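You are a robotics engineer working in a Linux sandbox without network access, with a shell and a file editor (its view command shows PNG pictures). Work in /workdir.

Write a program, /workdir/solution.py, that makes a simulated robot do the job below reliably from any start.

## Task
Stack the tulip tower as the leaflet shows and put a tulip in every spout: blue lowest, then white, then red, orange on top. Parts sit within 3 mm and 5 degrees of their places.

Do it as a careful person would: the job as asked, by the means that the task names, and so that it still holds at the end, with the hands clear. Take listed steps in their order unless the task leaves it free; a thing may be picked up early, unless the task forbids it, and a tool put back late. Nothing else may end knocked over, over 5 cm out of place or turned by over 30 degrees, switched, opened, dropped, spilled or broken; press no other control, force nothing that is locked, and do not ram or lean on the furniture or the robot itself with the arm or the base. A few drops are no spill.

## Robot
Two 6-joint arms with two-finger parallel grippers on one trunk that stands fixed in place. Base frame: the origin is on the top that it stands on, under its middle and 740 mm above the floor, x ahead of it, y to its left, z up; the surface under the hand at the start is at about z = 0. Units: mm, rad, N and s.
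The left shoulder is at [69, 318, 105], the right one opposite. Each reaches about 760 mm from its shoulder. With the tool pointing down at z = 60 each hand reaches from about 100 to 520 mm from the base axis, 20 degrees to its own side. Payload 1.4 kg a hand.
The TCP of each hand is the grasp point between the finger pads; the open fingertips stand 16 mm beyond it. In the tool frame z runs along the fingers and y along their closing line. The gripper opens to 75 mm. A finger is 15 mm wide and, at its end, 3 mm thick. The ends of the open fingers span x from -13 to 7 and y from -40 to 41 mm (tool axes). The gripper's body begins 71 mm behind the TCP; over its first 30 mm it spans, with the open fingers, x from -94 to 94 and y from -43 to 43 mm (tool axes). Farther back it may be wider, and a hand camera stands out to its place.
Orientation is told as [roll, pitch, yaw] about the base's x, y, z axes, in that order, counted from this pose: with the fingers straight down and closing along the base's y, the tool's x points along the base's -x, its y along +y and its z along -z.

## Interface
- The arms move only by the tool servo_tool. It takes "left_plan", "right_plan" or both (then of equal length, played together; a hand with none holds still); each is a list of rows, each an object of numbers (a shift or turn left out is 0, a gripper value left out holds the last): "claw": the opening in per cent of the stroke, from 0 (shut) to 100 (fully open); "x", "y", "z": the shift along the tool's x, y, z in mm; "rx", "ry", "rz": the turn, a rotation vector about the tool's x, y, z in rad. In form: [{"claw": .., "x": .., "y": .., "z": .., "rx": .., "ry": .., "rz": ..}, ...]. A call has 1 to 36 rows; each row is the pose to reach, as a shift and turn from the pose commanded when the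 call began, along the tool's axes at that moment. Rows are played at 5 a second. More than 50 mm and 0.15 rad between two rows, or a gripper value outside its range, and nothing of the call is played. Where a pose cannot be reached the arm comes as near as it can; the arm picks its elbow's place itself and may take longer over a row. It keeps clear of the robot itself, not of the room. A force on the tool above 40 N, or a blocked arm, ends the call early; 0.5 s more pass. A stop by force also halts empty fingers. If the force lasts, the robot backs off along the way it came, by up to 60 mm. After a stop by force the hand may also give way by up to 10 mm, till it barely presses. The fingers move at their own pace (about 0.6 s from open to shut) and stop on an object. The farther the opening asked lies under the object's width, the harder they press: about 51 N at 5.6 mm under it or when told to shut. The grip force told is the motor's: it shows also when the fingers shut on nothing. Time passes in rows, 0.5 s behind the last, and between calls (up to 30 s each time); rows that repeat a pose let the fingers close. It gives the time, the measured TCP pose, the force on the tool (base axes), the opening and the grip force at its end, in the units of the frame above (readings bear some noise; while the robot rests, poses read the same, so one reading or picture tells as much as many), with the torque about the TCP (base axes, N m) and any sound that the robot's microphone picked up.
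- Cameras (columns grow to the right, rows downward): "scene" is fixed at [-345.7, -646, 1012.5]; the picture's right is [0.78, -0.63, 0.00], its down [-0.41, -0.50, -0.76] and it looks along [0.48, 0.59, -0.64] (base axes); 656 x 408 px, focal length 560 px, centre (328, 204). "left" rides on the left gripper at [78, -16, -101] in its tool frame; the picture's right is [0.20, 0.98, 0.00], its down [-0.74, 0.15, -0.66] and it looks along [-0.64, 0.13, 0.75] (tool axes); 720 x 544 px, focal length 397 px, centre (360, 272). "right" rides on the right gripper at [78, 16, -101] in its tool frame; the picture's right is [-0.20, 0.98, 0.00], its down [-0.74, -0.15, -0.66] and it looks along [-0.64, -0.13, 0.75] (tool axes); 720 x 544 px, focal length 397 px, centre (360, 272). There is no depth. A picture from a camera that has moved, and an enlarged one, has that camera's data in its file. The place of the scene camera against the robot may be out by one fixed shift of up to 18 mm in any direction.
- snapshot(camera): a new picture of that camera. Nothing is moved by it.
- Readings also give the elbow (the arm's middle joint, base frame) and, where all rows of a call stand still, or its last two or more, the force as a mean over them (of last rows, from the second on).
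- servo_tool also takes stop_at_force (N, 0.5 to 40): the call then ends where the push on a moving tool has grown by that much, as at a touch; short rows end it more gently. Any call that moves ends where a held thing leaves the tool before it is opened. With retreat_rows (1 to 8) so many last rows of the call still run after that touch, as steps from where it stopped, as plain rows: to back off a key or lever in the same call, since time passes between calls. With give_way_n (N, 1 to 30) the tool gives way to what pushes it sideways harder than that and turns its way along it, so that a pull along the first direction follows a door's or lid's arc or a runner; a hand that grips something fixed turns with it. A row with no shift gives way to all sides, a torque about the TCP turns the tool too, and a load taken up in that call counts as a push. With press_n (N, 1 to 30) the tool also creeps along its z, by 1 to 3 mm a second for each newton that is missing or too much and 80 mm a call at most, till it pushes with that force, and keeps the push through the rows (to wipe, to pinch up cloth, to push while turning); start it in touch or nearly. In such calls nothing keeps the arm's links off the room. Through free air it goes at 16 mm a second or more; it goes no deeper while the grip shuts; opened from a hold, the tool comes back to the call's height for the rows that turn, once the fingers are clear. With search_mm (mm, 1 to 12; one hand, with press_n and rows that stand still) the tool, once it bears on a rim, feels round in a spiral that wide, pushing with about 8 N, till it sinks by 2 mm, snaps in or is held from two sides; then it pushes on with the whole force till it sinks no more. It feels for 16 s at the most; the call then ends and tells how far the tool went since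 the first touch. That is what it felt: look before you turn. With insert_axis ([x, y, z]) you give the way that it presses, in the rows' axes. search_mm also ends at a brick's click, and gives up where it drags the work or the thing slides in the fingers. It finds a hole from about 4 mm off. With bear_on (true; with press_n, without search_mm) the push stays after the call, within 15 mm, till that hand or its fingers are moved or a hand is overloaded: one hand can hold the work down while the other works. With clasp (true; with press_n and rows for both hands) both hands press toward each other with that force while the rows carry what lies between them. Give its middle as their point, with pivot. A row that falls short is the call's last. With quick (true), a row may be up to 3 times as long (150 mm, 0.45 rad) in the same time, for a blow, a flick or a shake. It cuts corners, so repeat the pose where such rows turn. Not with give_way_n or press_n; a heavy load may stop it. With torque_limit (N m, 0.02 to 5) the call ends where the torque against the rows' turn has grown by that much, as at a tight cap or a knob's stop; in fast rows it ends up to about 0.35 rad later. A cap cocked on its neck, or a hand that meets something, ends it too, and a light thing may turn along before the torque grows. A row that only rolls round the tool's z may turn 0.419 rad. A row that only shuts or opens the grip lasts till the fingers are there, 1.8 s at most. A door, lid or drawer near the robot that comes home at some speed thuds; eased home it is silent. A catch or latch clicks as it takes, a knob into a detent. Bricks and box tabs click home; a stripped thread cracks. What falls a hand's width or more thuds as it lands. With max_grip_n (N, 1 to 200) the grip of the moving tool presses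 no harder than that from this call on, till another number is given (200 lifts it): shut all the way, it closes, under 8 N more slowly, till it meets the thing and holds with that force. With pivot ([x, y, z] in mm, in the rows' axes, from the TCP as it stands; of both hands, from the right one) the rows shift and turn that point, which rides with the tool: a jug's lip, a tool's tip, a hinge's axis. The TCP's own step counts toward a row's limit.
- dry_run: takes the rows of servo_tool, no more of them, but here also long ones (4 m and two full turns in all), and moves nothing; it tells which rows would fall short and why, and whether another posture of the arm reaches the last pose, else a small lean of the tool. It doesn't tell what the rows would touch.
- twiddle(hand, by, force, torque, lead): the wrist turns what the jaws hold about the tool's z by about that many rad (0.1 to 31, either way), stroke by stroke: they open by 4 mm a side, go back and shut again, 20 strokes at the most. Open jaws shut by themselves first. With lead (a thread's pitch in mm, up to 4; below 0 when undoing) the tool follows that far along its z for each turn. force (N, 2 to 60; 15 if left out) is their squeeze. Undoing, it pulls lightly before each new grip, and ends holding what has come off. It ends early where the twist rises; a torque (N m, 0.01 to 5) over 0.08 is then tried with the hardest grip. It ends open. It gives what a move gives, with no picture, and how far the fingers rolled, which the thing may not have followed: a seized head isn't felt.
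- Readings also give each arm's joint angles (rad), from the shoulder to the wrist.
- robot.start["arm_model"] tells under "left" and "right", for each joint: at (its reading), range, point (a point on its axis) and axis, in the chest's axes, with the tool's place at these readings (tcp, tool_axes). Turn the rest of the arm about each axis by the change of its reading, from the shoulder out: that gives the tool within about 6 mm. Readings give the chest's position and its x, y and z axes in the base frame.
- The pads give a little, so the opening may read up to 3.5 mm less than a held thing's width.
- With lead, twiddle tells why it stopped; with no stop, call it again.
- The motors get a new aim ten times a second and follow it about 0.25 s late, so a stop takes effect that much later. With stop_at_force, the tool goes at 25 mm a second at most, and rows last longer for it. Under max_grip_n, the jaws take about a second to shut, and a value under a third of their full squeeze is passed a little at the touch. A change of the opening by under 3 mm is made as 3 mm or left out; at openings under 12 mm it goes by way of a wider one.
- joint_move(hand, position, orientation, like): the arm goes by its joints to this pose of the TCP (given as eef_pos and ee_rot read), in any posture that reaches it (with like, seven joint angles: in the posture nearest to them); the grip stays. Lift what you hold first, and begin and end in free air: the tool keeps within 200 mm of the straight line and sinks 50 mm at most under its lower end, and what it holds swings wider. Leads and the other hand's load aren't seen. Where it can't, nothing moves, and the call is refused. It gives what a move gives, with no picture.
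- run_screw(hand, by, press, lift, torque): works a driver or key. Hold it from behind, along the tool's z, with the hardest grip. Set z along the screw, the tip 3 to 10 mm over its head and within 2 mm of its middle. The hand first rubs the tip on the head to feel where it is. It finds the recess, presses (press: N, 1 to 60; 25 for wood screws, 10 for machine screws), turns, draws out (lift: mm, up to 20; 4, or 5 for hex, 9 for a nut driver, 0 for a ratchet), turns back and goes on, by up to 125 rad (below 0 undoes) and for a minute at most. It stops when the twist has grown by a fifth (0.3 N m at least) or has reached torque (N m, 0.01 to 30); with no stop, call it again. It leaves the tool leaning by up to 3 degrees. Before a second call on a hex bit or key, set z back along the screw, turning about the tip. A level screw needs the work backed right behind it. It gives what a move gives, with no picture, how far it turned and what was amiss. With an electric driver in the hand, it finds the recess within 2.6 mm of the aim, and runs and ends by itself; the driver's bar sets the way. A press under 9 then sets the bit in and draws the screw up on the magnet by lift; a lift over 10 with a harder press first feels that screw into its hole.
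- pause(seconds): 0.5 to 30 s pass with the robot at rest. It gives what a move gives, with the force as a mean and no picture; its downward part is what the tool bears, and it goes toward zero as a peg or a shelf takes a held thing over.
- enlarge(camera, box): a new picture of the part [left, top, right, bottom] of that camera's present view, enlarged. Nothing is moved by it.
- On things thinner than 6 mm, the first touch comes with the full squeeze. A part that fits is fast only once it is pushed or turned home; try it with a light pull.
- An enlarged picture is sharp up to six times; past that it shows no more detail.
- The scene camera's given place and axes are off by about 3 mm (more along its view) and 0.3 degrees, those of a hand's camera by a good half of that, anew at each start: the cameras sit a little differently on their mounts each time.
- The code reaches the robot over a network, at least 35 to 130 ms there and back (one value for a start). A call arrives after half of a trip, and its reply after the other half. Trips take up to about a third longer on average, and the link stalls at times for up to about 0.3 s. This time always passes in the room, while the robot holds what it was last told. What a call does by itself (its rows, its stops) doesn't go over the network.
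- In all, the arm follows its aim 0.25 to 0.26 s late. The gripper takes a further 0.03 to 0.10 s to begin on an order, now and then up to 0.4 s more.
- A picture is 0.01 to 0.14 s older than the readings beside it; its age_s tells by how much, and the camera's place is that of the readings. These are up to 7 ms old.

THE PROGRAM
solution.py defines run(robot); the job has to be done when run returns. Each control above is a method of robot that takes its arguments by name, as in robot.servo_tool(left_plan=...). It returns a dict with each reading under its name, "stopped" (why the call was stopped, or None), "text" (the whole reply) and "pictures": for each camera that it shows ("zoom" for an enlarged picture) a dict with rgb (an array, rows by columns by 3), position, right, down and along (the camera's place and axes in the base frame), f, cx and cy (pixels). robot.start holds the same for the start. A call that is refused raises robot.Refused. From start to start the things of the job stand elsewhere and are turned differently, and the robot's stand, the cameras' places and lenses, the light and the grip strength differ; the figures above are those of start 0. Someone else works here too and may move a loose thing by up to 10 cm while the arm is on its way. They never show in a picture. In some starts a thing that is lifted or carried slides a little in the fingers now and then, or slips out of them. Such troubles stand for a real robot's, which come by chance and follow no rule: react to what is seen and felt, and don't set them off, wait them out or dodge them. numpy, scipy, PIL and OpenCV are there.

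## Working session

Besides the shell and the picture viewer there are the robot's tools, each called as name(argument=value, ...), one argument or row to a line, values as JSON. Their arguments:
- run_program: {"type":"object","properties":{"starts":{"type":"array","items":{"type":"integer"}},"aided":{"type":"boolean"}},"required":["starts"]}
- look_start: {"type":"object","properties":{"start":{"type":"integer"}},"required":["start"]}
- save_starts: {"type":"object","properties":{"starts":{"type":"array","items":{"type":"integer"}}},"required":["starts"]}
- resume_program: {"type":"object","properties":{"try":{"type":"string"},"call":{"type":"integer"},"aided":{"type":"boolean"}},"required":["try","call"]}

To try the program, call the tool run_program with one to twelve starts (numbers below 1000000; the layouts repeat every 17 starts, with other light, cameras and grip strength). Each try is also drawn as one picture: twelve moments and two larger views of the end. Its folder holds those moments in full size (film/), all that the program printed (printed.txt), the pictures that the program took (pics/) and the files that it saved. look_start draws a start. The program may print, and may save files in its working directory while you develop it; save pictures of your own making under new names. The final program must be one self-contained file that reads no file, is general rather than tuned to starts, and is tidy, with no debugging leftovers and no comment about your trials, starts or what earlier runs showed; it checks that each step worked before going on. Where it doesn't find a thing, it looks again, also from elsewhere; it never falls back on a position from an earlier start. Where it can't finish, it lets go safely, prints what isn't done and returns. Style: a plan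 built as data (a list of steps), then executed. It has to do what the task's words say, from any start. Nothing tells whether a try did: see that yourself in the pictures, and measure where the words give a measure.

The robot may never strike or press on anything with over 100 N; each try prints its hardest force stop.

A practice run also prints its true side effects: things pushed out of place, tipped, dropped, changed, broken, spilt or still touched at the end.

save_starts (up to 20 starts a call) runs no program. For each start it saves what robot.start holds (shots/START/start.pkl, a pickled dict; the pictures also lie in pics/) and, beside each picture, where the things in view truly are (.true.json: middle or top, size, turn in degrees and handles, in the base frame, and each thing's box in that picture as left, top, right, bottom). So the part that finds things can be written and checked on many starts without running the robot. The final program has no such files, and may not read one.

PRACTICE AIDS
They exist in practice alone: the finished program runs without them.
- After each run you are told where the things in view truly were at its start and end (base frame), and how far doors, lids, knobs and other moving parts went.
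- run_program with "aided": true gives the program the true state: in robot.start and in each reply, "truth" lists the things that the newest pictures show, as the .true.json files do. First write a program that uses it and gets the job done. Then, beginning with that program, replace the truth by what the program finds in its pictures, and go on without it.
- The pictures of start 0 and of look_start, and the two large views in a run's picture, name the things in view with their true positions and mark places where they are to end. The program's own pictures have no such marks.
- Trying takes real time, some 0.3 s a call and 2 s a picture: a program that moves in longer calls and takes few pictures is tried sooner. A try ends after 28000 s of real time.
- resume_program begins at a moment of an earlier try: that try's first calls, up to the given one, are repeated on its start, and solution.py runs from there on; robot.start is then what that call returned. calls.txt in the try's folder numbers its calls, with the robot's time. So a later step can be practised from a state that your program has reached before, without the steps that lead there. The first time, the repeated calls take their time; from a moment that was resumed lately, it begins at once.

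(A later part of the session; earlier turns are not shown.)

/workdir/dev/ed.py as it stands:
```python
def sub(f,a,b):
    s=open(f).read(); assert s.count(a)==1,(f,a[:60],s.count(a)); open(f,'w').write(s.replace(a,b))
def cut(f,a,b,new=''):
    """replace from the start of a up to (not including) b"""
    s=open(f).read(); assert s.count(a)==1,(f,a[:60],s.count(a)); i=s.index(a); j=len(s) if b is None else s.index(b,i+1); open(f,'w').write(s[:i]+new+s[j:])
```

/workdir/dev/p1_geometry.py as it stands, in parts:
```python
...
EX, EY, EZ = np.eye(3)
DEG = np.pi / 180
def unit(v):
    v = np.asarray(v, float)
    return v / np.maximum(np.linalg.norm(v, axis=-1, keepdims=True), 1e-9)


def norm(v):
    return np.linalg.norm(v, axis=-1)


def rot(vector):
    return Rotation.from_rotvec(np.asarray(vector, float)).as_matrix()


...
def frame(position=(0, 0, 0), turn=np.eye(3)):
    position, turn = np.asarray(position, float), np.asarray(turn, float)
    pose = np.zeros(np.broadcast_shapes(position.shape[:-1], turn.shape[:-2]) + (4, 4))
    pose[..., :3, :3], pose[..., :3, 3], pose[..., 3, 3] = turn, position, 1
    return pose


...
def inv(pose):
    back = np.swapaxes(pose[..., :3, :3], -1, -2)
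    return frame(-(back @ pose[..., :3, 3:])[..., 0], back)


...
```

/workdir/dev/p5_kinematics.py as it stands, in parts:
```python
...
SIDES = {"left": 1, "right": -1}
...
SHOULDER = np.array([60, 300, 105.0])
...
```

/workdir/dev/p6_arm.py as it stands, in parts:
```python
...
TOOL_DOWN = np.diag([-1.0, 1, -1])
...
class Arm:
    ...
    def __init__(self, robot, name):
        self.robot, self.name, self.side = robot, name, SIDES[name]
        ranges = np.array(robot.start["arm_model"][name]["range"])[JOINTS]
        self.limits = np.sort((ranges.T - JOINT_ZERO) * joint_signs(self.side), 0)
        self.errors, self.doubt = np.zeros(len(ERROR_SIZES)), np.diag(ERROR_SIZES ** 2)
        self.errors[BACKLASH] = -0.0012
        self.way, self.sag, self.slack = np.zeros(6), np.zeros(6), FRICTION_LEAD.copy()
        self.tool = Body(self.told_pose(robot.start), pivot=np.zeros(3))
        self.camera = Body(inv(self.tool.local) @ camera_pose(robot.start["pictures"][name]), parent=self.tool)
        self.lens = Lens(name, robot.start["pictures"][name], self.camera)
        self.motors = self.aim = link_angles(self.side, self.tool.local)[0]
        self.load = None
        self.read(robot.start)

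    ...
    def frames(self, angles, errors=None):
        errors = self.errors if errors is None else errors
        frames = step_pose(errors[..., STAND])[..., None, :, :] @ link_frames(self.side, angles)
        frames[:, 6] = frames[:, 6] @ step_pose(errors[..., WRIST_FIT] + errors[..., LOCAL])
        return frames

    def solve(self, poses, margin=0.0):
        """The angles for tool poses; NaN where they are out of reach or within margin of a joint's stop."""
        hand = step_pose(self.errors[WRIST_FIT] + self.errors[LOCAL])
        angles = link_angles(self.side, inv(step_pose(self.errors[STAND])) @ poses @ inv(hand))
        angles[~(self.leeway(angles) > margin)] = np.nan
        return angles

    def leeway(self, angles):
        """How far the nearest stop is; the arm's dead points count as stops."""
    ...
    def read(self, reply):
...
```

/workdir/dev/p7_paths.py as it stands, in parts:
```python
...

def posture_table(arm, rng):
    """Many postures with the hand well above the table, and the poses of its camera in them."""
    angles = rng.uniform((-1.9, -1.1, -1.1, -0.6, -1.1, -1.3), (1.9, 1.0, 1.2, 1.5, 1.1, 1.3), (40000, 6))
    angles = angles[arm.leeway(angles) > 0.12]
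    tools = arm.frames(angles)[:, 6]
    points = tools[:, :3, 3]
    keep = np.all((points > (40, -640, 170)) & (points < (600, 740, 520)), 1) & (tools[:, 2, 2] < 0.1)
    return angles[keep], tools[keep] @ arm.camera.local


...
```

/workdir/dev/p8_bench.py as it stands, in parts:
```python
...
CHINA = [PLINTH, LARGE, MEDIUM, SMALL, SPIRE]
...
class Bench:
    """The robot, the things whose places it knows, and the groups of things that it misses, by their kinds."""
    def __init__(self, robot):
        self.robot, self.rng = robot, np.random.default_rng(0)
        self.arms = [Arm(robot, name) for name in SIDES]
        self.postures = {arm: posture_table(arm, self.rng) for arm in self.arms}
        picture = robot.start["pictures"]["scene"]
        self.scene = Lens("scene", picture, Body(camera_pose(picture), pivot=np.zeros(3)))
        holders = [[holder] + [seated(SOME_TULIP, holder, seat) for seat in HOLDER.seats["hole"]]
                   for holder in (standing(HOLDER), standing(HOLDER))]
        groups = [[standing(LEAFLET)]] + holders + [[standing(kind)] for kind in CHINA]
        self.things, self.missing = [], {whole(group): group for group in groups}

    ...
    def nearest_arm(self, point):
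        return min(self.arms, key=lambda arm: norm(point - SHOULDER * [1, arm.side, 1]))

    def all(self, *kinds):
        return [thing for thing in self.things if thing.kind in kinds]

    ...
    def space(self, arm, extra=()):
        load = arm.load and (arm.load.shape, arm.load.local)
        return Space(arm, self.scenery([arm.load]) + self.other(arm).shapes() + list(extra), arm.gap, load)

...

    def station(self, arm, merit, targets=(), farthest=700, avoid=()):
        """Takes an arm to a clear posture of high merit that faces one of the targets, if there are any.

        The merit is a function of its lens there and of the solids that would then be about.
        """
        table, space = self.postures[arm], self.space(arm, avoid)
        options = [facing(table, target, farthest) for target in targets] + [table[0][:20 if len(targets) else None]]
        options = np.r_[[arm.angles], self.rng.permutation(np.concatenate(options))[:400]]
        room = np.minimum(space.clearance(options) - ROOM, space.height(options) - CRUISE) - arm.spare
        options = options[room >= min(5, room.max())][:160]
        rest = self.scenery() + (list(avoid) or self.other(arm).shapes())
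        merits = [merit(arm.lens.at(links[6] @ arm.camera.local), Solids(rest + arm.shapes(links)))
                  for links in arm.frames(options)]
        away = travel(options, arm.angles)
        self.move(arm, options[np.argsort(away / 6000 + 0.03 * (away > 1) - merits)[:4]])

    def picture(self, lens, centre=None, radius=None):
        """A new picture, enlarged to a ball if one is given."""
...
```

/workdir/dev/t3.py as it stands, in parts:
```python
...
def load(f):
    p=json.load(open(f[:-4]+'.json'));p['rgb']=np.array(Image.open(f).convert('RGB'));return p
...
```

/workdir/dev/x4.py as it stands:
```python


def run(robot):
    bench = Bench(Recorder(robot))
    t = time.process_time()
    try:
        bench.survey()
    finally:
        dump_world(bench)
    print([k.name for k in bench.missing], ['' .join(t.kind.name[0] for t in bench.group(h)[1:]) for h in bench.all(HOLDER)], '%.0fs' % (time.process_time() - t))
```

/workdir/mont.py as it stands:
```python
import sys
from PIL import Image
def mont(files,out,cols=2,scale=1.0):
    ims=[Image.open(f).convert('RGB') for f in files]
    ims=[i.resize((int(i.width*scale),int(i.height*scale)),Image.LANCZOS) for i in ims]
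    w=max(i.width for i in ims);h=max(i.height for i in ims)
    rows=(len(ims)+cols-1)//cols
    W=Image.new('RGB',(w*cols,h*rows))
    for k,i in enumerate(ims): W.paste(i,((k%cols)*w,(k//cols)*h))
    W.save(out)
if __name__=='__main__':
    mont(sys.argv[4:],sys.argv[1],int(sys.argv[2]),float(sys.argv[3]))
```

```bash
cd /workdir/dev && python - <<'EOF'
from ed import *
cut('p7_paths.py','def posture_table(',None,'''def some_postures(arm, rng, count):
    """Postures by chance, with the hand well above the table."""
    angles = rng.uniform((-1.9, -1.1, -1.1, -0.6, -1, -1), (1.9, 1.0, 1.2, 1.5, 1, 1), (5 * count, 6))
    tools = arm.frames(angles)[:, 6]
    inside = np.all((tools[:, :3, 3] > (40, -640, 170)) & (tools[:, :3, 3] < (600, 740, 520)), 1)
    return angles[inside & (tools[:, 2, 2] < 0.1) & (arm.leeway(angles) > 0.12)]


def facing(arm, rng, target):
    """Postures by chance in which the hand's camera has a target in the free part of its picture."""
    gaze = arm.camera.local[:3, :3] @ rot(EX * 17 * DEG)[:, 2]
    across = unit(np.cross(EY, gaze))
    own = frame(arm.camera.local[:3, 3], np.c_[across, np.cross(gaze, across), gaze])
    bearing, tilt, roll, distance = rng.uniform((-1.5, 0, -1.2, 200), (1.5, 1.9, 1.2, 700), (12000, 4)).T[..., None]
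    bearing = bearing + np.arctan2(*(target - arm.shoulder)[1::-1])
    turns = rot(bearing * EZ) @ rot(-tilt * EY) @ TOOL_DOWN @ rot(roll * EZ)
    angles = arm.solve(frame(target - distance * turns[:, :, 2], turns) @ inv(own), 0.08)
    return angles[(abs(angles[:, 4:]) < (1.15, 1.4)).all(1)]
''')
sub('p6_arm.py','''        self.robot, self.name, self.side = robot, name, SIDES[name]
''','''        self.robot, self.name, self.side = robot, name, SIDES[name]
        self.shoulder = SHOULDER * [1, self.side, 1]
''')
s=open('p8_bench.py').read()
s=s.replace('SHOULDER * [1, arm.side, 1]','arm.shoulder').replace('''        self.postures = {arm: posture_table(arm, self.rng) for arm in self.arms}
''','')
open('p8_bench.py','w').write(s)
sub('p8_bench.py','''        table, space = self.postures[arm], self.space(arm, avoid)
        options = [facing(table, target, farthest) for target in targets] + [table[0][:20 if len(targets) else None]]
''','''        space = self.space(arm, avoid)
        options = [facing(arm, self.rng, target) for target in targets]
        options.append(some_postures(arm, self.rng, 20 if options else 400))
''')
sub('p8_bench.py','targets=(), farthest=700, avoid=()','targets=(), avoid=()')
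sub('p8_bench.py','''            views, shoulder = [], arm.shoulder
            china = sorted(self.all(*CHINA), key=lambda thing: abs(norm(thing.centre - shoulder) - 380))
''','''            views, china = [], sorted(self.all(*CHINA), key=lambda thing: abs(norm(thing.centre - arm.shoulder) - 380))
''')
EOF
cat > t5.py <<'EOF'
from dv import *
class R: start=pickle.load(open('../shots/0/start.pkl','rb'))
t=time.time();b=Bench(R);print(time.time()-t)
for a in b.arms:
    t=time.time();print(len(some_postures(a,b.rng,400)),[len(facing(a,b.rng,np.array(t))) for t in ([300,130,30],[300,330,250],[140,34,30],[200,600,100],[250,-120,100])],time.time()-t)
EOF
export OMP_NUM_THREADS=1 OPENBLAS_NUM_THREADS=1; python t5.py; ./mk.sh z_dev.py x4.py
```

```text
0.008296966552734375
337 [780, 4, 662, 548, 1064] 0.06250524520874023
295 [1428, 980, 813, 813, 254] 0.06172800064086914
1522 /workdir/solution.py
```

run_program(
  starts=[0,1,2,3,38,22,6,7,8],
)

```text
start 0: the program ran to its end; ended at 82 s after 40 calls; force stops 0; side effects: none; picture: runs/017_start0/film.png
truly, at the start (base frame, mm): large tower tier middle [140.0, 34.0, 29.0], turned -172.0 degrees; medium tower tier middle [432.0, 218.0, 29.0], turned -9.0 degrees; small tower tier middle [513.0, 347.0, 29.0], turned -11.0 degrees; tower spire middle [331.0, 260.0, 35.0], turned 34.0 degrees; blue wooden tulip middle [198.0, 406.0, 66.0], turned -60.0 degrees; blue wooden tulip middle [273.0, -85.0, 66.0], turned -77.0 degrees; blue wooden tulip middle [301.0, 412.0, 66.0], turned -60.0 degrees; blue wooden tulip middle [238.0, -140.0, 66.0], turned -77.0 degrees; white wooden tulip middle [261.0, 389.0, 66.0], turned -60.0 degrees; white wooden tulip middle [183.0, -105.0, 66.0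], turned -77.0 degrees; white wooden tulip middle [318.0, 475.0, 66.0], turned -60.0 degrees; white wooden tulip middle [328.0, -119.0, 66.0], turned -77.0 degrees; red wooden tulip middle [278.0, 452.0, 66.0], turned -60.0 degrees; red wooden tulip middle [189.0, -151.0, 66.0], turned -77.0 degrees; red wooden tulip middle [341.0, 435.0, 66.0], turned -60.0 degrees; red wooden tulip middle [228.0, -95.0, 66.0], turned -77.0 degrees
truly, at the end (base frame, mm): large tower tier middle [140.0, 34.0, 29.0], turned -172.0 degrees; medium tower tier middle [432.0, 218.0, 29.0], turned -9.0 degrees; small tower tier middle [513.0, 347.0, 29.0], turned -11.0 degrees; tower spire middle [331.0, 260.0, 35.0], turned 34.0 degrees; blue wooden tulip middle [198.0, 406.0, 66.0], turned -60.0 degrees; blue wooden tulip middle [273.0, -85.0, 66.0], turned -77.0 degrees; blue wooden tulip middle [301.0, 412.0, 66.0], turned -60.0 degrees; blue wooden tulip middle [238.0, -140.0, 66.0], turned -77.0 degrees; white wooden tulip middle [261.0, 389.0, 66.0], turned -60.0 degrees; white wooden tulip middle [183.0, -105.0, 66.0], turned -77.0 degrees; white wooden tulip middle [318.0, 475.0, 66.0], turned -60.0 degrees; white wooden tulip middle [328.0, -119.0, 66.0], turned -77.0 degrees; red wooden tulip middle [278.0, 452.0, 66.0], turned -60.0 degrees; red wooden tulip middle [189.0, -151.0, 66.0], turned -77.0 degrees; red wooden tulip middle [341.0, 435.0, 66.0], turned -60.0 degrees; red wooden tulip middle [228.0, -95.0, 66.0], turned -77.0 degrees
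[] ['rbwwryb', 'wybrobrw'] 15s

start 1: the program ran to its end; ended at 98 s after 42 calls; force stops 0; side effects: none; picture: runs/017_start1/film.png
truly, at the start (base frame, mm): large tower tier middle [121.0, -124.0, 29.0], turned -125.0 degrees; medium tower tier middle [445.0, 128.0, 29.0], turned -6.0 degrees; small tower tier middle [199.0, 64.0, 29.0], turned -160.0 degrees; tower spire middle [474.0, -99.0, 35.0], turned 150.0 degrees; blue wooden tulip middle [325.0, 295.0, 66.0], turned -61.0 degrees; blue wooden tulip middle [264.0, -393.0, 66.0], turned -118.0 degrees; blue wooden tulip middle [428.0, 300.0, 66.0], turned -61.0 degrees; blue wooden tulip middle [202.0, -413.0, 66.0], turned -118.0 degrees; white wooden tulip middle [387.0, 278.0, 66.0], turned -61.0 degrees; white wooden tulip middle [182.0, -351.0, 66.0], turned -118.0 degrees; white wooden tulip middle [445.0, 363.0, 66.0], turned -61.0 degrees; white wooden tulip middle [283.0, -455.0, 66.0], turned -118.0 degrees; red wooden tulip middle [405.0, 340.0, 66.0], turned -61.0 degrees; red wooden tulip middle [157.0, -389.0, 66.0], turned -118.0 degrees; red wooden tulip middle [468.0, 323.0, 66.0], turned -61.0 degrees; red wooden tulip middle [223.0, -372.0, 66.0], turned -118.0 degrees
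truly, at the end (base frame, mm): large tower tier middle [121.0, -124.0, 29.0], turned -125.0 degrees; medium tower tier middle [445.0, 128.0, 29.0], turned -6.0 degrees; small tower tier middle [199.0, 64.0, 29.0], turned -160.0 degrees; tower spire middle [474.0, -99.0, 35.0], turned 150.0 degrees; blue wooden tulip middle [325.0, 295.0, 66.0], turned -61.0 degrees; blue wooden tulip middle [264.0, -393.0, 66.0], turned -118.0 degrees; blue wooden tulip middle [428.0, 300.0, 66.0], turned -61.0 degrees; blue wooden tulip middle [202.0, -413.0, 66.0], turned -118.0 degrees; white wooden tulip middle [387.0, 278.0, 66.0], turned -61.0 degrees; white wooden tulip middle [182.0, -351.0, 66.0], turned -118.0 degrees; white wooden tulip middle [445.0, 363.0, 66.0], turned -61.0 degrees; white wooden tulip middle [283.0, -455.0, 66.0], turned -118.0 degrees; red wooden tulip middle [405.0, 340.0, 66.0], turned -61.0 degrees; red wooden tulip middle [157.0, -389.0, 66.0], turned -118.0 degrees; red wooden tulip middle [468.0, 323.0, 66.0], turned -61.0 degrees; red wooden tulip middle [223.0, -372.0, 66.0], turned -118.0 degrees
[] ['rbwwryb', 'wrborbyw'] 20s

start 2: the program ran to its end; ended at 120 s after 61 calls; force stops 0; side effects: none; picture: runs/017_start2/film.png
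truly, at the start (base frame, mm): large tower tier middle [151.0, 444.0, 29.0], turned -150.0 degrees; medium tower tier middle [435.0, 570.0, 29.0], turned 47.0 degrees; small tower tier middle [438.0, 201.0, 29.0], turned -93.0 degrees; tower spire middle [383.0, -60.0, 35.0], turned -61.0 degrees; blue wooden tulip middle [183.0, 621.0, 66.0], turned -93.0 degrees; blue wooden tulip middle [263.0, 13.0, 66.0], turned -84.0 degrees; blue wooden tulip middle [273.0, 571.0, 66.0], turned -93.0 degrees; blue wooden tulip middle [222.0, -37.0, 66.0], turned -84.0 degrees; white wooden tulip middle [227.0, 573.0, 66.0], turned -93.0 degrees; white wooden tulip middle [171.0, 3.0, 66.0], turned -84.0 degrees; white wooden tulip middle [321.0, 615.0, 66.0], turned -93.0 degrees; white wooden tulip middle [313.0, -28.0, 66.0], turned -84.0 degrees; red wooden tulip middle [275.0, 617.0, 66.0], turned -93.0 degrees; red wooden tulip middle [171.0, -43.0, 66.0], turned -84.0 degrees; red wooden tulip middle [319.0, 569.0, 66.0], turned -93.0 degrees; red wooden tulip middle [217.0, 8.0, 66.0], turned -84.0 degrees
truly, at the end (base frame, mm): large tower tier middle [151.0, 444.0, 29.0], turned -150.0 degrees; medium tower tier middle [435.0, 570.0, 29.0], turned 47.0 degrees; small tower tier middle [438.0, 201.0, 29.0], turned -93.0 degrees; tower spire middle [383.0, -60.0, 35.0], turned -61.0 degrees; blue wooden tulip middle [183.0, 621.0, 66.0], turned -93.0 degrees; blue wooden tulip middle [263.0, 13.0, 66.0], turned -84.0 degrees; blue wooden tulip middle [273.0, 571.0, 66.0], turned -93.0 degrees; blue wooden tulip middle [222.0, -37.0, 66.0], turned -84.0 degrees; white wooden tulip middle [227.0, 573.0, 66.0], turned -93.0 degrees; white wooden tulip middle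 [171.0, 3.0, 66.0], turned -84.0 degrees; white wooden tulip middle [321.0, 615.0, 66.0], turned -93.0 degrees; white wooden tulip middle [313.0, -28.0, 66.0], turned -84.0 degrees; red wooden tulip middle [275.0, 617.0, 66.0], turned -93.0 degrees; red wooden tulip middle [171.0, -43.0, 66.0], turned -84.0 degrees; red wooden tulip middle [319.0, 569.0, 66.0], turned -93.0 degrees; red wooden tulip middle [217.0, 8.0, 66.0], turned -84.0 degrees
[] ['rbwwryb', 'wybrorw'] 28s

start 3: the program ran to its end; ended at 74 s after 37 calls; force stops 0; side effects: none; picture: runs/017_start3/film.png
truly, at the start (base frame, mm): large tower tier middle [140.0, -95.0, 29.0], turned -122.0 degrees; medium tower tier middle [328.0, 232.0, 29.0], turned 179.0 degrees; small tower tier middle [136.0, 143.0, 29.0], turned 65.0 degrees; tower spire middle [502.0, 113.0, 35.0], turned -123.0 degrees; blue wooden tulip middle [280.0, 400.0, 66.0], turned -78.0 degrees; blue wooden tulip middle [368.0, -307.0, 66.0], turned -119.0 degrees; blue wooden tulip middle [379.0, 374.0, 66.0], turned -78.0 degrees; blue wooden tulip middle [305.0, -325.0, 66.0], turned -119.0 degrees; white wooden tulip middle [334.0, 365.0, 66.0], turned -78.0 degrees; white wooden tulip middle [287.0, -263.0, 66.0], turned -119.0 degrees; white wooden tulip middle [415.0, 429.0, 66.0], turned -78.0 degrees; white wooden tulip middle [386.0, -370.0, 66.0], turned -119.0 degrees; red wooden tulip middle [370.0, 420.0, 66.0], turned -78.0 degrees; red wooden tulip middle [261.0, -300.0, 66.0], turned -119.0 degrees; red wooden tulip middle [424.0, 384.0, 66.0], turned -78.0 degrees; red wooden tulip middle [328.0, -285.0, 66.0], turned -119.0 degrees
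truly, at the end (base frame, mm): large tower tier middle [140.0, -95.0, 29.0], turned -122.0 degrees; medium tower tier middle [328.0, 232.0, 29.0], turned 179.0 degrees; small tower tier middle [136.0, 143.0, 29.0], turned 65.0 degrees; tower spire middle [502.0, 113.0, 35.0], turned -123.0 degrees; blue wooden tulip middle [280.0, 400.0, 66.0], turned -78.0 degrees; blue wooden tulip middle [368.0, -307.0, 66.0], turned -119.0 degrees; blue wooden tulip middle [379.0, 374.0, 66.0], turned -78.0 degrees; blue wooden tulip middle [305.0, -325.0, 66.0], turned -119.0 degrees; white wooden tulip middle [334.0, 365.0, 66.0], turned -78.0 degrees; white wooden tulip middle [287.0, -263.0, 66.0], turned -119.0 degrees; white wooden tulip middle [415.0, 429.0, 66.0], turned -78.0 degrees; white wooden tulip middle [386.0, -370.0, 66.0], turned -119.0 degrees; red wooden tulip middle [370.0, 420.0, 66.0], turned -78.0 degrees; red wooden tulip middle [261.0, -300.0, 66.0], turned -119.0 degrees; red wooden tulip middle [424.0, 384.0, 66.0], turned -78.0 degrees; red wooden tulip middle [328.0, -285.0, 66.0], turned -119.0 degrees
[] ['', 'rbwwryb'] 14s

start 38: the program ran to its end; ended at 81 s after 37 calls; force stops 0; side effects: none; picture: runs/017_start38/film.png
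truly, at the start (base frame, mm): large tower tier middle [335.0, 100.0, 29.0], turned 0.0 degrees; medium tower tier middle [479.0, 275.0, 29.0], turned 149.0 degrees; small tower tier middle [222.0, 417.0, 29.0], turned -164.0 degrees; tower spire middle [479.0, 90.0, 35.0], turned -101.0 degrees; blue wooden tulip middle [244.0, 576.0, 66.0], turned -87.0 degrees; blue wooden tulip middle [309.0, -42.0, 66.0], turned -118.0 degrees; blue wooden tulip middle [339.0, 535.0, 66.0], turned -87.0 degrees; blue wooden tulip middle [247.0, -61.0, 66.0], turned -118.0 degrees; white wooden tulip middle [293.0, 532.0, 66.0], turned -87.0 degrees; white wooden tulip middle [227.0, 1.0, 66.0], turned -118.0 degrees; white wooden tulip middle [382.0, 583.0, 66.0], turned -87.0 degrees; white wooden tulip middle [328.0, -104.0, 66.0], turned -118.0 degrees; red wooden tulip middle [336.0, 581.0, 66.0], turned -87.0 degrees; red wooden tulip middle [202.0, -37.0, 66.0], turned -118.0 degrees; red wooden tulip middle [384.0, 537.0, 66.0], turned -87.0 degrees; red wooden tulip middle [268.0, -20.0, 66.0], turned -118.0 degrees
truly, at the end (base frame, mm): large tower tier middle [335.0, 100.0, 29.0], turned 0.0 degrees; medium tower tier middle [479.0, 275.0, 29.0], turned 149.0 degrees; small tower tier middle [222.0, 417.0, 29.0], turned -164.0 degrees; tower spire middle [479.0, 90.0, 35.0], turned -101.0 degrees; blue wooden tulip middle [244.0, 576.0, 66.0], turned -87.0 degrees; blue wooden tulip middle [309.0, -42.0, 66.0], turned -118.0 degrees; blue wooden tulip middle [339.0, 535.0, 66.0], turned -87.0 degrees; blue wooden tulip middle [247.0, -61.0, 66.0], turned -118.0 degrees; white wooden tulip middle [293.0, 532.0, 66.0], turned -87.0 degrees; white wooden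 tulip middle [227.0, 1.0, 66.0], turned -118.0 degrees; white wooden tulip middle [382.0, 583.0, 66.0], turned -87.0 degrees; white wooden tulip middle [328.0, -104.0, 66.0], turned -118.0 degrees; red wooden tulip middle [336.0, 581.0, 66.0], turned -87.0 degrees; red wooden tulip middle [202.0, -37.0, 66.0], turned -118.0 degrees; red wooden tulip middle [384.0, 537.0, 66.0], turned -87.0 degrees; red wooden tulip middle [268.0, -20.0, 66.0], turned -118.0 degrees
[] ['rbwwryb', 'wybrobrw'] 14s

start 22: the program ran to its end; ended at 80 s after 37 calls; force stops 0; side effects: none; picture: runs/017_start22/film.png
truly, at the start (base frame, mm): large tower tier middle [315.0, -26.0, 29.0], turned -138.0 degrees; medium tower tier middle [476.0, 486.0, 29.0], turned -156.0 degrees; small tower tier middle [464.0, 295.0, 29.0], turned -167.0 degrees; tower spire middle [219.0, 138.0, 35.0], turned 41.0 degrees; blue wooden tulip middle [176.0, 444.0, 66.0], turned -75.0 degrees; blue wooden tulip middle [414.0, -163.0, 66.0], turned -80.0 degrees; blue wooden tulip middle [277.0, 424.0, 66.0], turned -75.0 degrees; blue wooden tulip middle [377.0, -216.0, 66.0], turned -80.0 degrees; white wooden tulip middle [232.0, 412.0, 66.0], turned -75.0 degrees; white wooden tulip middle [323.0, -179.0, 66.0], turned -80.0 degrees; white wooden tulip middle [303.0, 479.0, 65.0], turned -75.0 degrees; white wooden tulip middle [467.0, -200.0, 66.0], turned -80.0 degrees; red wooden tulip middle [265.0, 468.0, 66.0], turned -75.0 degrees; red wooden tulip middle [327.0, -225.0, 66.0], turned -80.0 degrees; red wooden tulip middle [321.0, 436.0, 66.0], turned -75.0 degrees; red wooden tulip middle [369.0, -171.0, 66.0], turned -80.0 degrees
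truly, at the end (base frame, mm): large tower tier middle [315.0, -26.0, 29.0], turned -138.0 degrees; medium tower tier middle [476.0, 486.0, 29.0], turned -156.0 degrees; small tower tier middle [464.0, 295.0, 29.0], turned -167.0 degrees; tower spire middle [219.0, 138.0, 35.0], turned 41.0 degrees; blue wooden tulip middle [176.0, 444.0, 66.0], turned -75.0 degrees; blue wooden tulip middle [414.0, -163.0, 66.0], turned -80.0 degrees; blue wooden tulip middle [277.0, 424.0, 66.0], turned -75.0 degrees; blue wooden tulip middle [377.0, -216.0, 66.0], turned -80.0 degrees; white wooden tulip middle [232.0, 412.0, 66.0], turned -75.0 degrees; white wooden tulip middle [323.0, -179.0, 66.0], turned -80.0 degrees; white wooden tulip middle [303.0, 479.0, 65.0], turned -75.0 degrees; white wooden tulip middle [467.0, -200.0, 66.0], turned -80.0 degrees; red wooden tulip middle [265.0, 468.0, 66.0], turned -75.0 degrees; red wooden tulip middle [327.0, -225.0, 66.0], turned -80.0 degrees; red wooden tulip middle [321.0, 436.0, 66.0], turned -75.0 degrees; red wooden tulip middle [369.0, -171.0, 66.0], turned -80.0 degrees
[] ['byrwwbr', 'wybrobrw'] 13s

start 6: the program ran to its end; ended at 87 s after 45 calls; force stops 0; side effects: none; picture: runs/017_start6/film.png
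truly, at the start (base frame, mm): large tower tier middle [172.0, 170.0, 29.0], turned -77.0 degrees; medium tower tier middle [445.0, 408.0, 29.0], turned -77.0 degrees; small tower tier middle [386.0, 622.0, 29.0], turned -52.0 degrees; tower spire middle [219.0, 18.0, 35.0], turned -69.0 degrees; blue wooden tulip middle [161.0, 449.0, 66.0], turned -76.0 degrees; blue wooden tulip middle [426.0, -148.0, 66.0], turned -88.0 degrees; blue wooden tulip middle [262.0, 426.0, 66.0], turned -76.0 degrees; blue wooden tulip middle [382.0, -196.0, 66.0], turned -88.0 degrees; white wooden tulip middle [217.0, 415.0, 66.0], turned -76.0 degrees; white wooden tulip middle [334.0, -152.0, 66.0], turned -88.0 degrees; white wooden tulip middle [295.0, 482.0, 66.0], turned -76.0 degrees; white wooden tulip middle [474.0, -192.0, 66.0], turned -88.0 degrees; red wooden tulip middle [251.0, 471.0, 66.0], turned -76.0 degrees; red wooden tulip middle [331.0, -198.0, 66.0], turned -88.0 degrees; red wooden tulip middle [306.0, 437.0, 66.0], turned -76.0 degrees; red wooden tulip middle [380.0, -150.0, 66.0], turned -88.0 degrees
truly, at the end (base frame, mm): large tower tier middle [172.0, 170.0, 29.0], turned -77.0 degrees; medium tower tier middle [445.0, 408.0, 29.0], turned -77.0 degrees; small tower tier middle [386.0, 622.0, 29.0], turned -52.0 degrees; blue wooden tulip middle [161.0, 449.0, 66.0], turned -76.0 degrees; blue wooden tulip middle [426.0, -148.0, 66.0], turned -88.0 degrees; blue wooden tulip middle [262.0, 426.0, 66.0], turned -76.0 degrees; blue wooden tulip middle [382.0, -196.0, 66.0], turned -88.0 degrees; white wooden tulip middle [217.0, 415.0, 66.0], turned -76.0 degrees; white wooden tulip middle [334.0, -152.0, 66.0], turned -88.0 degrees; white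 wooden tulip middle [295.0, 482.0, 66.0], turned -76.0 degrees; white wooden tulip middle [474.0, -192.0, 66.0], turned -88.0 degrees; red wooden tulip middle [251.0, 471.0, 66.0], turned -76.0 degrees; red wooden tulip middle [331.0, -198.0, 66.0], turned -88.0 degrees; red wooden tulip middle [306.0, 437.0, 66.0], turned -76.0 degrees; red wooden tulip middle [380.0, -150.0, 66.0], turned -88.0 degrees; orange wooden tulip middle [467.0, -147.0, 66.0], turned -88.0 degrees
[] ['rbwwryb', 'wrborbyw'] 16s

start 7: the program ran to its end; ended at 130 s after 66 calls; force stops 0; side effects: tower plinth is still touched; picture: runs/017_start7/film.png
truly, at the start (base frame, mm): large tower tier middle [193.0, 143.0, 29.0], turned -20.0 degrees; medium tower tier middle [229.0, 457.0, 29.0], turned 39.0 degrees; small tower tier middle [114.0, 457.0, 31.0], turned -137.0 degrees; tower spire middle [122.0, -141.0, 35.0], turned -133.0 degrees; blue wooden tulip middle [129.0, 626.0, 66.0], turned -97.0 degrees; blue wooden tulip middle [306.0, 10.0, 66.0], turned -91.0 degrees; blue wooden tulip middle [214.0, 569.0, 66.0], turned -97.0 degrees; blue wooden tulip middle [259.0, -35.0, 66.0], turned -91.0 degrees; white wooden tulip middle [169.0, 575.0, 66.0], turned -97.0 degrees; white wooden tulip middle [214.0, 12.0, 66.0], turned -91.0 degrees; white wooden tulip middle [266.0, 609.0, 66.0], turned -97.0 degrees; white wooden tulip middle [351.0, -36.0, 66.0], turned -91.0 degrees; red wooden tulip middle [220.0, 615.0, 66.0], turned -97.0 degrees; red wooden tulip middle [208.0, -34.0, 66.0], turned -91.0 degrees; red wooden tulip middle [260.0, 563.0, 66.0], turned -97.0 degrees; red wooden tulip middle [260.0, 11.0, 66.0], turned -91.0 degrees
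truly, at the end (base frame, mm): large tower tier middle [193.0, 143.0, 29.0], turned -20.0 degrees; medium tower tier middle [229.0, 457.0, 29.0], turned 39.0 degrees; small tower tier middle [114.0, 457.0, 31.0], turned -137.0 degrees; tower spire middle [122.0, -141.0, 35.0], turned -133.0 degrees; blue wooden tulip middle [129.0, 626.0, 66.0], turned -97.0 degrees; blue wooden tulip middle [306.0, 10.0, 66.0], turned -91.0 degrees; blue wooden tulip middle [214.0, 569.0, 66.0], turned -97.0 degrees; blue wooden tulip middle [259.0, -35.0, 66.0], turned -91.0 degrees; white wooden tulip middle [169.0, 575.0, 66.0], turned -97.0 degrees; white wooden tulip middle [214.0, 12.0, 66.0], turned -91.0 degrees; white wooden tulip middle [266.0, 609.0, 66.0], turned -97.0 degrees; white wooden tulip middle [351.0, -36.0, 66.0], turned -91.0 degrees; red wooden tulip middle [220.0, 615.0, 66.0], turned -97.0 degrees; red wooden tulip middle [208.0, -34.0, 66.0], turned -91.0 degrees; red wooden tulip middle [260.0, 563.0, 66.0], turned -97.0 degrees; red wooden tulip middle [260.0, 11.0, 66.0], turned -91.0 degrees
[] ['byrwwbr', 'wybrobrw'] 47s

start 8: the program ran to its end; ended at 110 s after 60 calls; force stops 0; side effects: none; picture: runs/017_start8/film.png
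truly, at the start (base frame, mm): large tower tier middle [414.0, 108.0, 29.0], turned 171.0 degrees; medium tower tier middle [441.0, 420.0, 29.0], turned -82.0 degrees; small tower tier middle [198.0, 298.0, 29.0], turned 164.0 degrees; tower spire middle [172.0, 197.0, 35.0], turned -1.0 degrees; blue wooden tulip middle [175.0, 540.0, 66.0], turned -109.0 degrees; blue wooden tulip middle [256.0, 45.0, 66.0], turned -79.0 degrees; blue wooden tulip middle [247.0, 467.0, 66.0], turned -109.0 degrees; blue wooden tulip middle [220.0, -9.0, 66.0], turned -79.0 degrees; white wooden tulip middle [203.0, 482.0, 66.0], turned -109.0 degrees; white wooden tulip middle [165.0, 27.0, 66.0], turned -79.0 degrees; white wooden tulip middle [305.0, 496.0, 66.0], turned -109.0 degrees; white wooden tulip middle [310.0, 9.0, 66.0], turned -79.0 degrees; red wooden tulip middle [262.0, 510.0, 66.0], turned -109.0 degrees; red wooden tulip middle [170.0, -19.0, 66.0], turned -79.0 degrees; red wooden tulip middle [291.0, 452.0, 66.0], turned -109.0 degrees; red wooden tulip middle [211.0, 36.0, 66.0], turned -79.0 degrees
truly, at the end (base frame, mm): large tower tier middle [414.0, 108.0, 29.0], turned 171.0 degrees; medium tower tier middle [441.0, 420.0, 29.0], turned -82.0 degrees; small tower tier middle [198.0, 298.0, 29.0], turned 164.0 degrees; tower spire middle [172.0, 197.0, 35.0], turned -1.0 degrees; blue wooden tulip middle [175.0, 540.0, 66.0], turned -109.0 degrees; blue wooden tulip middle [256.0, 45.0, 66.0], turned -79.0 degrees; blue wooden tulip middle [247.0, 467.0, 66.0], turned -109.0 degrees; blue wooden tulip middle [220.0, -9.0, 66.0], turned -79.0 degrees; white wooden tulip middle [203.0, 482.0, 66.0], turned -109.0 degrees; white wooden tulip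 middle [165.0, 27.0, 66.0], turned -79.0 degrees; white wooden tulip middle [305.0, 496.0, 66.0], turned -109.0 degrees; white wooden tulip middle [310.0, 9.0, 66.0], turned -79.0 degrees; red wooden tulip middle [262.0, 510.0, 66.0], turned -109.0 degrees; red wooden tulip middle [170.0, -19.0, 66.0], turned -79.0 degrees; red wooden tulip middle [291.0, 452.0, 66.0], turned -109.0 degrees; red wooden tulip middle [211.0, 36.0, 66.0], turned -79.0 degrees
[] ['rbwwryb', 'wrborbyw'] 28s
```

```bash
cd /workdir && for s in 3 7; do echo == $s; cut -c1-200 runs/017_start$s/dev.log | sed 's/array//'; done; tail -3 runs/017_start2/dev.log | cut -c1-200; ls runs/017_start7/film; python mont.py /tmp/a.png 3 0.6 $(ls runs/017_start7/fits/*.jpg | tail -3) $(ls runs/017_start2/fits/*.jpg | tail -3)
```

```text
== 3
  recognise scene [660. 150.] 0.52 ('leaflet', ([609.6, 152.4,  -0.4]), 1) 0.2s
  recognise scene [ 360. -330.] 0.53 ('holder', ([ 344.1, -323.5,    0. ]), 0) 1.0s
  recognise scene [375. 420.] 0.58 ('holder', ([358.2, 381.4,  -0. ]), 0) 0.5s
  recognise scene [105. 750.] 0.07 ('small tier', ([ 69.8, 755.1,   0. ]), 0) 1.6s
  recognise scene [150. -90.] 0.73 ('large tier', ([ 148.1, -104.2,    0. ]), 0) 1.5s
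  recognise scene [345. 240.] 0.69 ('medium tier', ([335.3, 222.4,   0. ]), 0) 1.3s
  recognise scene [150. 150.] 0.73 ('small tier', ([143.2, 133. ,   0. ]), 0) 0.9s
  recognise scene [ 60. 720.] 0.06 ('spire', ([ 67.5, 752.5,   0. ]), 0) 0.6s
  recognise scene [300.   0.] 0.60 ('plinth', ([347.5,  40.5,   0. ]), 0) 0.6s
  recognise scene [510. 105.] 0.72 ('spire', ([510.5, 104.7,   0. ]), 0) 0.3s
  fit 0 call 20 l:0.53/503 | holde:0.38/97 mediu:0.58/109 small:0.54/55 plint:0.63/101 spire:0.43/140 | l [  3.1 -10.3  -6.6] [-0.6 -0.3  1. ] 0.3s
  fit 1 call 22 l:0.49/465 | holde:0.18/116 large:0.68/134 mediu:0.37/78 small:0.57/73 plint:0.59/62 | l [ 4.7 -0.5 -3.6] [ 0.4 -0.1  0.2] 0.4s
  fit 2 call 24 l:0.56/494 | mediu:0.67/125 small:0.48/133 plint:0.48/101 spire:0.56/134 | l [-0.2 -4.6  1.5] [-0.6 -0.1  0.3] 0.4s
  fit 3 call 26 r:0.07/368 | holde:0.06/108 mediu:0.07/130 small:0.07/129 | r [ -8.1 -25.3  -0.4] [-3.4 -0.7  0. ] 0.2s
  fit 3 REJECTED
  fit 4 call 28 r:0.59/616 | holde:0.33/18 large:0.62/85 mediu:0.61/140 small:0.53/129 plint:0.58/109 spire:0.58/132 | r [  9.8 -19.4 -16.5] [-5.5  0.8 -0.3] 0.5s
  fit 5 call 30 r:0.61/303 | holde:0.34/82 large:0.74/135 plint:0.59/85 | r [ 8.4 -9.6 -0.1] [-1.  -0.1 -0.3] 0.3s
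  fit 6 call 32 r:0.19/127 | holde:0.19/127 | r [-2.1 -0.5  5.5] [-0.1 -1.3 -0.2] 0.1s
  fit 6 REJECTED
  fit 7 call 33 r:0.20/235 s:0.43/122 | holde:0.28/358 | r [-3.2 -2.6  5.6] [-0.1 -1.3  0.3] 0.2s
  fit 8 call 36 l:0.45/134 | holde:0.45/134 | l [ 1.4 -1.6  2. ] [-0.1 -0.6 -0. ] 0.1s
  fit 9 call 37 l:0.43/300 s:0.52/271 | holde:0.48/572 | l [ 0.2  0.3 -0.2] [-0.1 -0.2  0.7] 0.1s
== 7
  recognise scene [660. 390.] 0.21 ('leaflet', ([538.4, 274.9,   1.1]), 1) 0.2s
  recognise scene [616.5 287.3] 0.59 ('leaflet', ([420.8, 305.1,  -0.7]), 0) 0.2s
  recognise scene [225. 600.] 0.65 ('holder', ([195. , 591.9,  -0. ]), 0) 0.9s
  recognise scene [300. -30.] 0.27 ('holder', ([284.3, -12.1,   0. ]), 0) 0.5s
  recognise scene [284.4 -12. ] 0.26 ('holder', ([284.4, -12.2,  -0. ]), 0) 0.5s
  recognise scene [ 330. -120.] 0.14 ('holder', ([285.7, -57.6,  -0. ]), 0) 0.5s
  recognise scene [210.   0.] 0.26 ('holder', ([284.5, -13.3,  -0. ]), 0) 0.5s
  recognise scene [284.5 -13.3] 0.27 ('holder', ([284.5, -12.2,  -0. ]), 0) 0.5s
  recognise scene [240. 435.] 0.59 ('medium tier', ([230.4, 455.5,   0. ]), 0) 1.4s
  recognise scene [120. 435.] 0.17 ('spire', ([120. , 428.2,   0. ]), 0) 1.1s
  recognise scene [120.  428.2] 0.22 ('spire', ([ 90.8, 454.1,  -0. ]), 0) 1.1s
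  recognise scene [210. 330.] 0.39 ('plinth', ([242.3, 299.3,  -0. ]), 0) 1.1s
  recognise scene [242.3 299.3] 0.39 ('plinth', ([242. , 299.6,  -0. ]), 0) 1.2s
  recognise scene [ 330. -135.] 0.11 ('spire', ([ 329.5, -124.6,    0. ]), 0) 1.2s
  recognise scene [375. -60.] 0.10 ('spire', ([379.9, -76.3,   0. ]), 0) 0.8s
  recognise scene [300. -90.] 0.09 ('spire', ([ 329.4, -123.9,    0. ]), 0) 0.8s
  recognise scene [ 405. -105.] 0.12 ('spire', ([384.6, -86.1,   0.1]), 0) 0.8s
  recognise scene [300. -30.] 0.22 ('holder', ([283.9, -12.7,  -0. ]), 0) 0.7s
  recognise scene [283.8 -12.7] 0.21 ('holder', ([284. , -12.8,  -0. ]), 0) 0.6s
  recognise scene [ 330. -120.] 0.11 ('holder', ([324.9, -60.1,   0. ]), 0) 0.6s
  recognise scene [210.   0.] 0.22 ('holder', ([284.3, -12.7,   0. ]), 0) 0.6s
  recognise scene [284.3 -12.7] 0.23 ('holder', ([284. , -12.7,  -0. ]), 0) 0.6s
  recognise scene [120. 435.] 0.57 ('small tier', ([132.2, 469.2,  10.3]), 47) 1.8s
  recognise scene [ 315. -120.] 0.16 ('spire', ([ 341.2, -150.1,   15.3]), 87) 1.2s
  recognise scene [ 327.5 -117.9] 0.16 ('spire', ([ 324.6, -100.8,   70. ]), 180) 1.3s
  recognise scene [360. -60.] 0.15 ('spire', ([402.5, -95.2,  17.9]), 91) 1.3s
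  recognise scene [374.6 -74. ] 0.14 ('spire', ([370.9, -97.9,  17.4]), 91) 1.3s
  recognise scene [  60. -105.] 0.07 ('spire', ([  68.2, -108.9,   70. ]), 180) 1.3s
  recognise scene [ 120. -135.] 0.34 ('spire', ([ 127.8, -141.4,   -0. ]), 0) 1.5s
  recognise scene [ 127.8 -141.3] 0.34 ('spire', ([ 127.7, -141.3,   -0. ]), 0) 1.6s
  recognise scene [  60. -105.] 0.10 ('large tier', ([  63.7, -129.1,   58. ]), 180) 1.5s
  recognise scene [120. -75.] 0.10 ('spire', ([ 129.5, -127. ,   70. ]), 180) 1.5s
  recognise scene [  75. -165.] 0.06 ('large tier', ([  42.8, -107.8,   14.5]), 45) 0.8s
  recognise scene [ 60. -45.] 0.08 ('large tier', ([ 48.1, -26.3,  13.7]), 43) 0.8s
  recognise scene [ 225. -240.] 0.02 ('large tier', ([ 224.7, -221.6,   58. ]), 180) 0.8s
  recognise scene [330. 150.] 0.04 ('large tier', ([301.5, 141.2,  58. ]), 180) 0.7s
  fit 0 call 41 l:0.32/132 | spire:0.32/132 | l [ 2.1  7.8 -7.6] [ 0.8 -2.4 -0.6] 0.1s
  fit 1 call 43 l:0.47/388 | holde:0.48/89 mediu:0.51/132 plint:0.32/114 small:0.53/51 | l [ 5.5 -1.3  1. ] [-0.2 -1.1  0.2] 0.3s
  fit 2 call 45 l:0.00/0 |  | l [-0. -0.  0.] [0. 0. 0.] 0.0s
  fit 2 REJECTED
  fit 3 call 46 r:0.00/0 |  | r [ 0.  0. -0.] [0. 0. 0.] 0.0s
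  fit 3 REJECTED
  fit 4 call 48 r:0.61/523 | holde:0.46/132 mediu:0.57/133 plint:0.71/118 small:0.66/139 | r [-8.8 14.5  0.5] [ 1.8  0.4 -0.1] 0.3s
  fit 5 call 51 r:0.56/315 | holde:0.46/118 mediu:0.58/18 plint:0.51/113 small:0.68/64 | r [3.3 1.2 1.4] [-0.1 -0.1 -0.4] 0.3s
  fit 6 call 53 l:0.00/0 |  | l [ 0. -0.  0.] [0. 0. 0.] 0.0s
  fit 6 REJECTED
  fit 7 call 55 r:0.61/73 | mediu:0.63/17 plint:0.55/56 | r [ 0.7 -0.4  1.1] [ 0.1 -0.1 -0.2] 0.2s
  recognise right [330. -15.] 0.40 ('holder', ([285.5,  -2.9,   0. ]), 0) 0.8s
  recognise right [285.5  -3. ] 0.40 ('holder', ([285.8,  -3. ,  -0. ]), 0) 0.8s
  recognise right [240. -45.] 0.32 ('holder', ([239.4, -48.3,  -0. ]), 0) 0.8s
  recognise right [239.5 -48.3] 0.32 ('holder', ([239.4, -48.3,  -0. ]), 0) 0.8s
  recognise right [435.   0.] 0.11 ('holder', ([367.3,  -2.1,  -0. ]), 0) 0.8s
  recognise right [210. 150.] 0.68 ('large tier', ([197.9, 150.9,  -0. ]), 0) 0.9s
  fit 8 call 62 l:0.04/14 | plint:0.04/14 | l [0.2 0.4 1.8] [-0.1 -0.2 -0. ] 0.2s
  fit 8 REJECTED
  fit 9 call 63 l:0.00/0 s:0.55/277 | holde:0.55/277 | l [-0.  0.  0.] [0. 0. 0.] 0.1s
  fit 10 call 65 r:0.70/466 | plint:0.72/75 spire:0.74/123 holde:0.57/130 large:0.72/136 | r [0.3 0.1 0.6] [ 0.5 -0.2 -0.6] 0.6s
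  fit 11 call 66 r:0.57/294 s:0.34/188 | holde:0.48/483 | r [-0.3 -0.1  0.1] [-0.   0.   0.1] 0.2s
  fit 13 call 58 r:0.53/272 s:0.43/275 | holde:0.48/547 | r [-0.2 -0.1 -0.2] [ 0.  -0.2  0.1] 0.2s
  fit 14 call 60 r:0.49/673 | holde:0.42/125 holde:0.51/124 small:0.50/124 plint:0.54/118 spire:0.53/12 mediu:0.41/36 large:0.38/132 | r [-1.3 -1.7 -0.9] [-0.5 -0.1 -0. ] 0.5s
  fit 15 call 61 r:0.51/274 s:0.43/269 | holde:0.47/544 | r [ 0.1 -0.  -0. ] [ 0. -0.  0.] 0.2s
00_0s.png
01_6s.png
02_19s.png
03_34s.png
04_40s.png
05_50s.png
06_55s.png
07_73s.png
08_85s.png
09_102s.png
10_121s.png
11_130s.png
```

View /tmp/a.png

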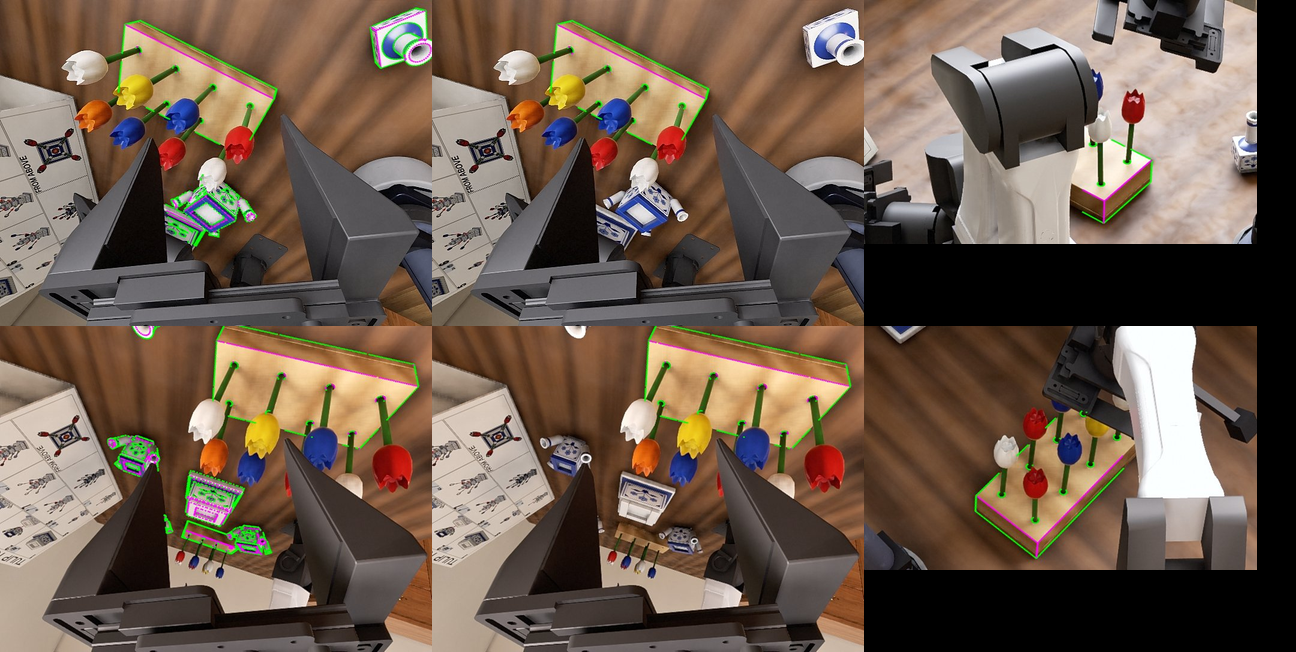

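```bash
cd /workdir && python mont.py /tmp/a.png 3 0.7 runs/017_start7/film/0[789]_*.png runs/017_start7/film/11_* runs/017_start7/fits/002_left.jpg runs/017_start3/fits/007_right.jpg; python - <<'EOF'
import pickle,numpy as np
np.set_printoptions(precision=2,suppress=True)
f=open('/workdir/runs/017_start7/calls.pkl','rb');pickle.load(f);n=0
try:
  while 1:
    name,kw,r=pickle.load(f);n+=1
    if name=='servo_tool' and 'left_plan' in kw: print(n,len(kw['left_plan']),np.array(r['left_eef_pos']),np.array(r['left_joint angles']),np.array(r['left_wrist_force']),[l for l in r['text'].split('\n') if 'short' in l or 'reach' in l])
except EOFError: pass
EOF
```

```text
15 10 [400.5 293.5 183.7] [0.01 0.24 0.   1.31 1.35 1.55 0.01] [ 1.3 -0.3  1.3] []
16 9 [353.6 294.6 286.7] [ 0.   -0.27  0.    1.52  1.15  1.55  0.01] [0.2 0.8 2.4] []
21 24 [522.3 560.2 317.4] [-0.59  0.5   0.    0.7   0.94  1.42  0.33] [-2.5 -1.6 -1.9] []
30 14 [301.4 478.5 411. ] [-0.77 -0.16  0.    1.    1.37  1.54  0.93] [-1.2 -0.2 -3.8] []
40 35 [130.7 -53.7 205.7] [1.07 0.15 0.   1.48 1.22 1.1  0.97] [-0.9  1.8 -1.2] []
42 24 [184.1 446.7 183.9] [-0.65 -0.44  0.    1.94  1.43  1.57 -1.33] [-0.5 -1.5  0.2] []
44 25 [485.3  71.6 312.4] [ 0.58 -0.09  0.    1.89 -0.17  1.76 -0.25] [-1.   2.1 -1.5] []
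52 28 [490.6  72.8 302. ] [ 0.58 -0.06  0.    1.86 -0.11  1.77 -0.3 ] [-3.8  1.4 -3.1] ['left hand out of reach, approached as far as the arm can: row 4 (row 4: the arm would meet the other arm; short by 8.0 mm and 0.07 rad)']
60 36 [380.6 241.5  41. ] [ 0.47  0.06  0.    3.01 -1.16  2.4   1.23] [ 0.  -1.4 14.9] ['left hand out of reach, approached as far as the arm can: row 23 (row 23: joint 3 at its end (1 is at the shoulder); short by 7.0 mm and 0.017 rad)']
61 18 [381.6 239.1  41.7] [ 0.47  0.07  0.    3.02 -1.18  2.37  1.26] [-0.5 -1.6 17. ] ['left hand out of reach, approached as far as the arm can: row 1 (row 1: joint 3 at its end (1 is at the shoulder); short by 9.0 mm and 0.087 rad)']
```

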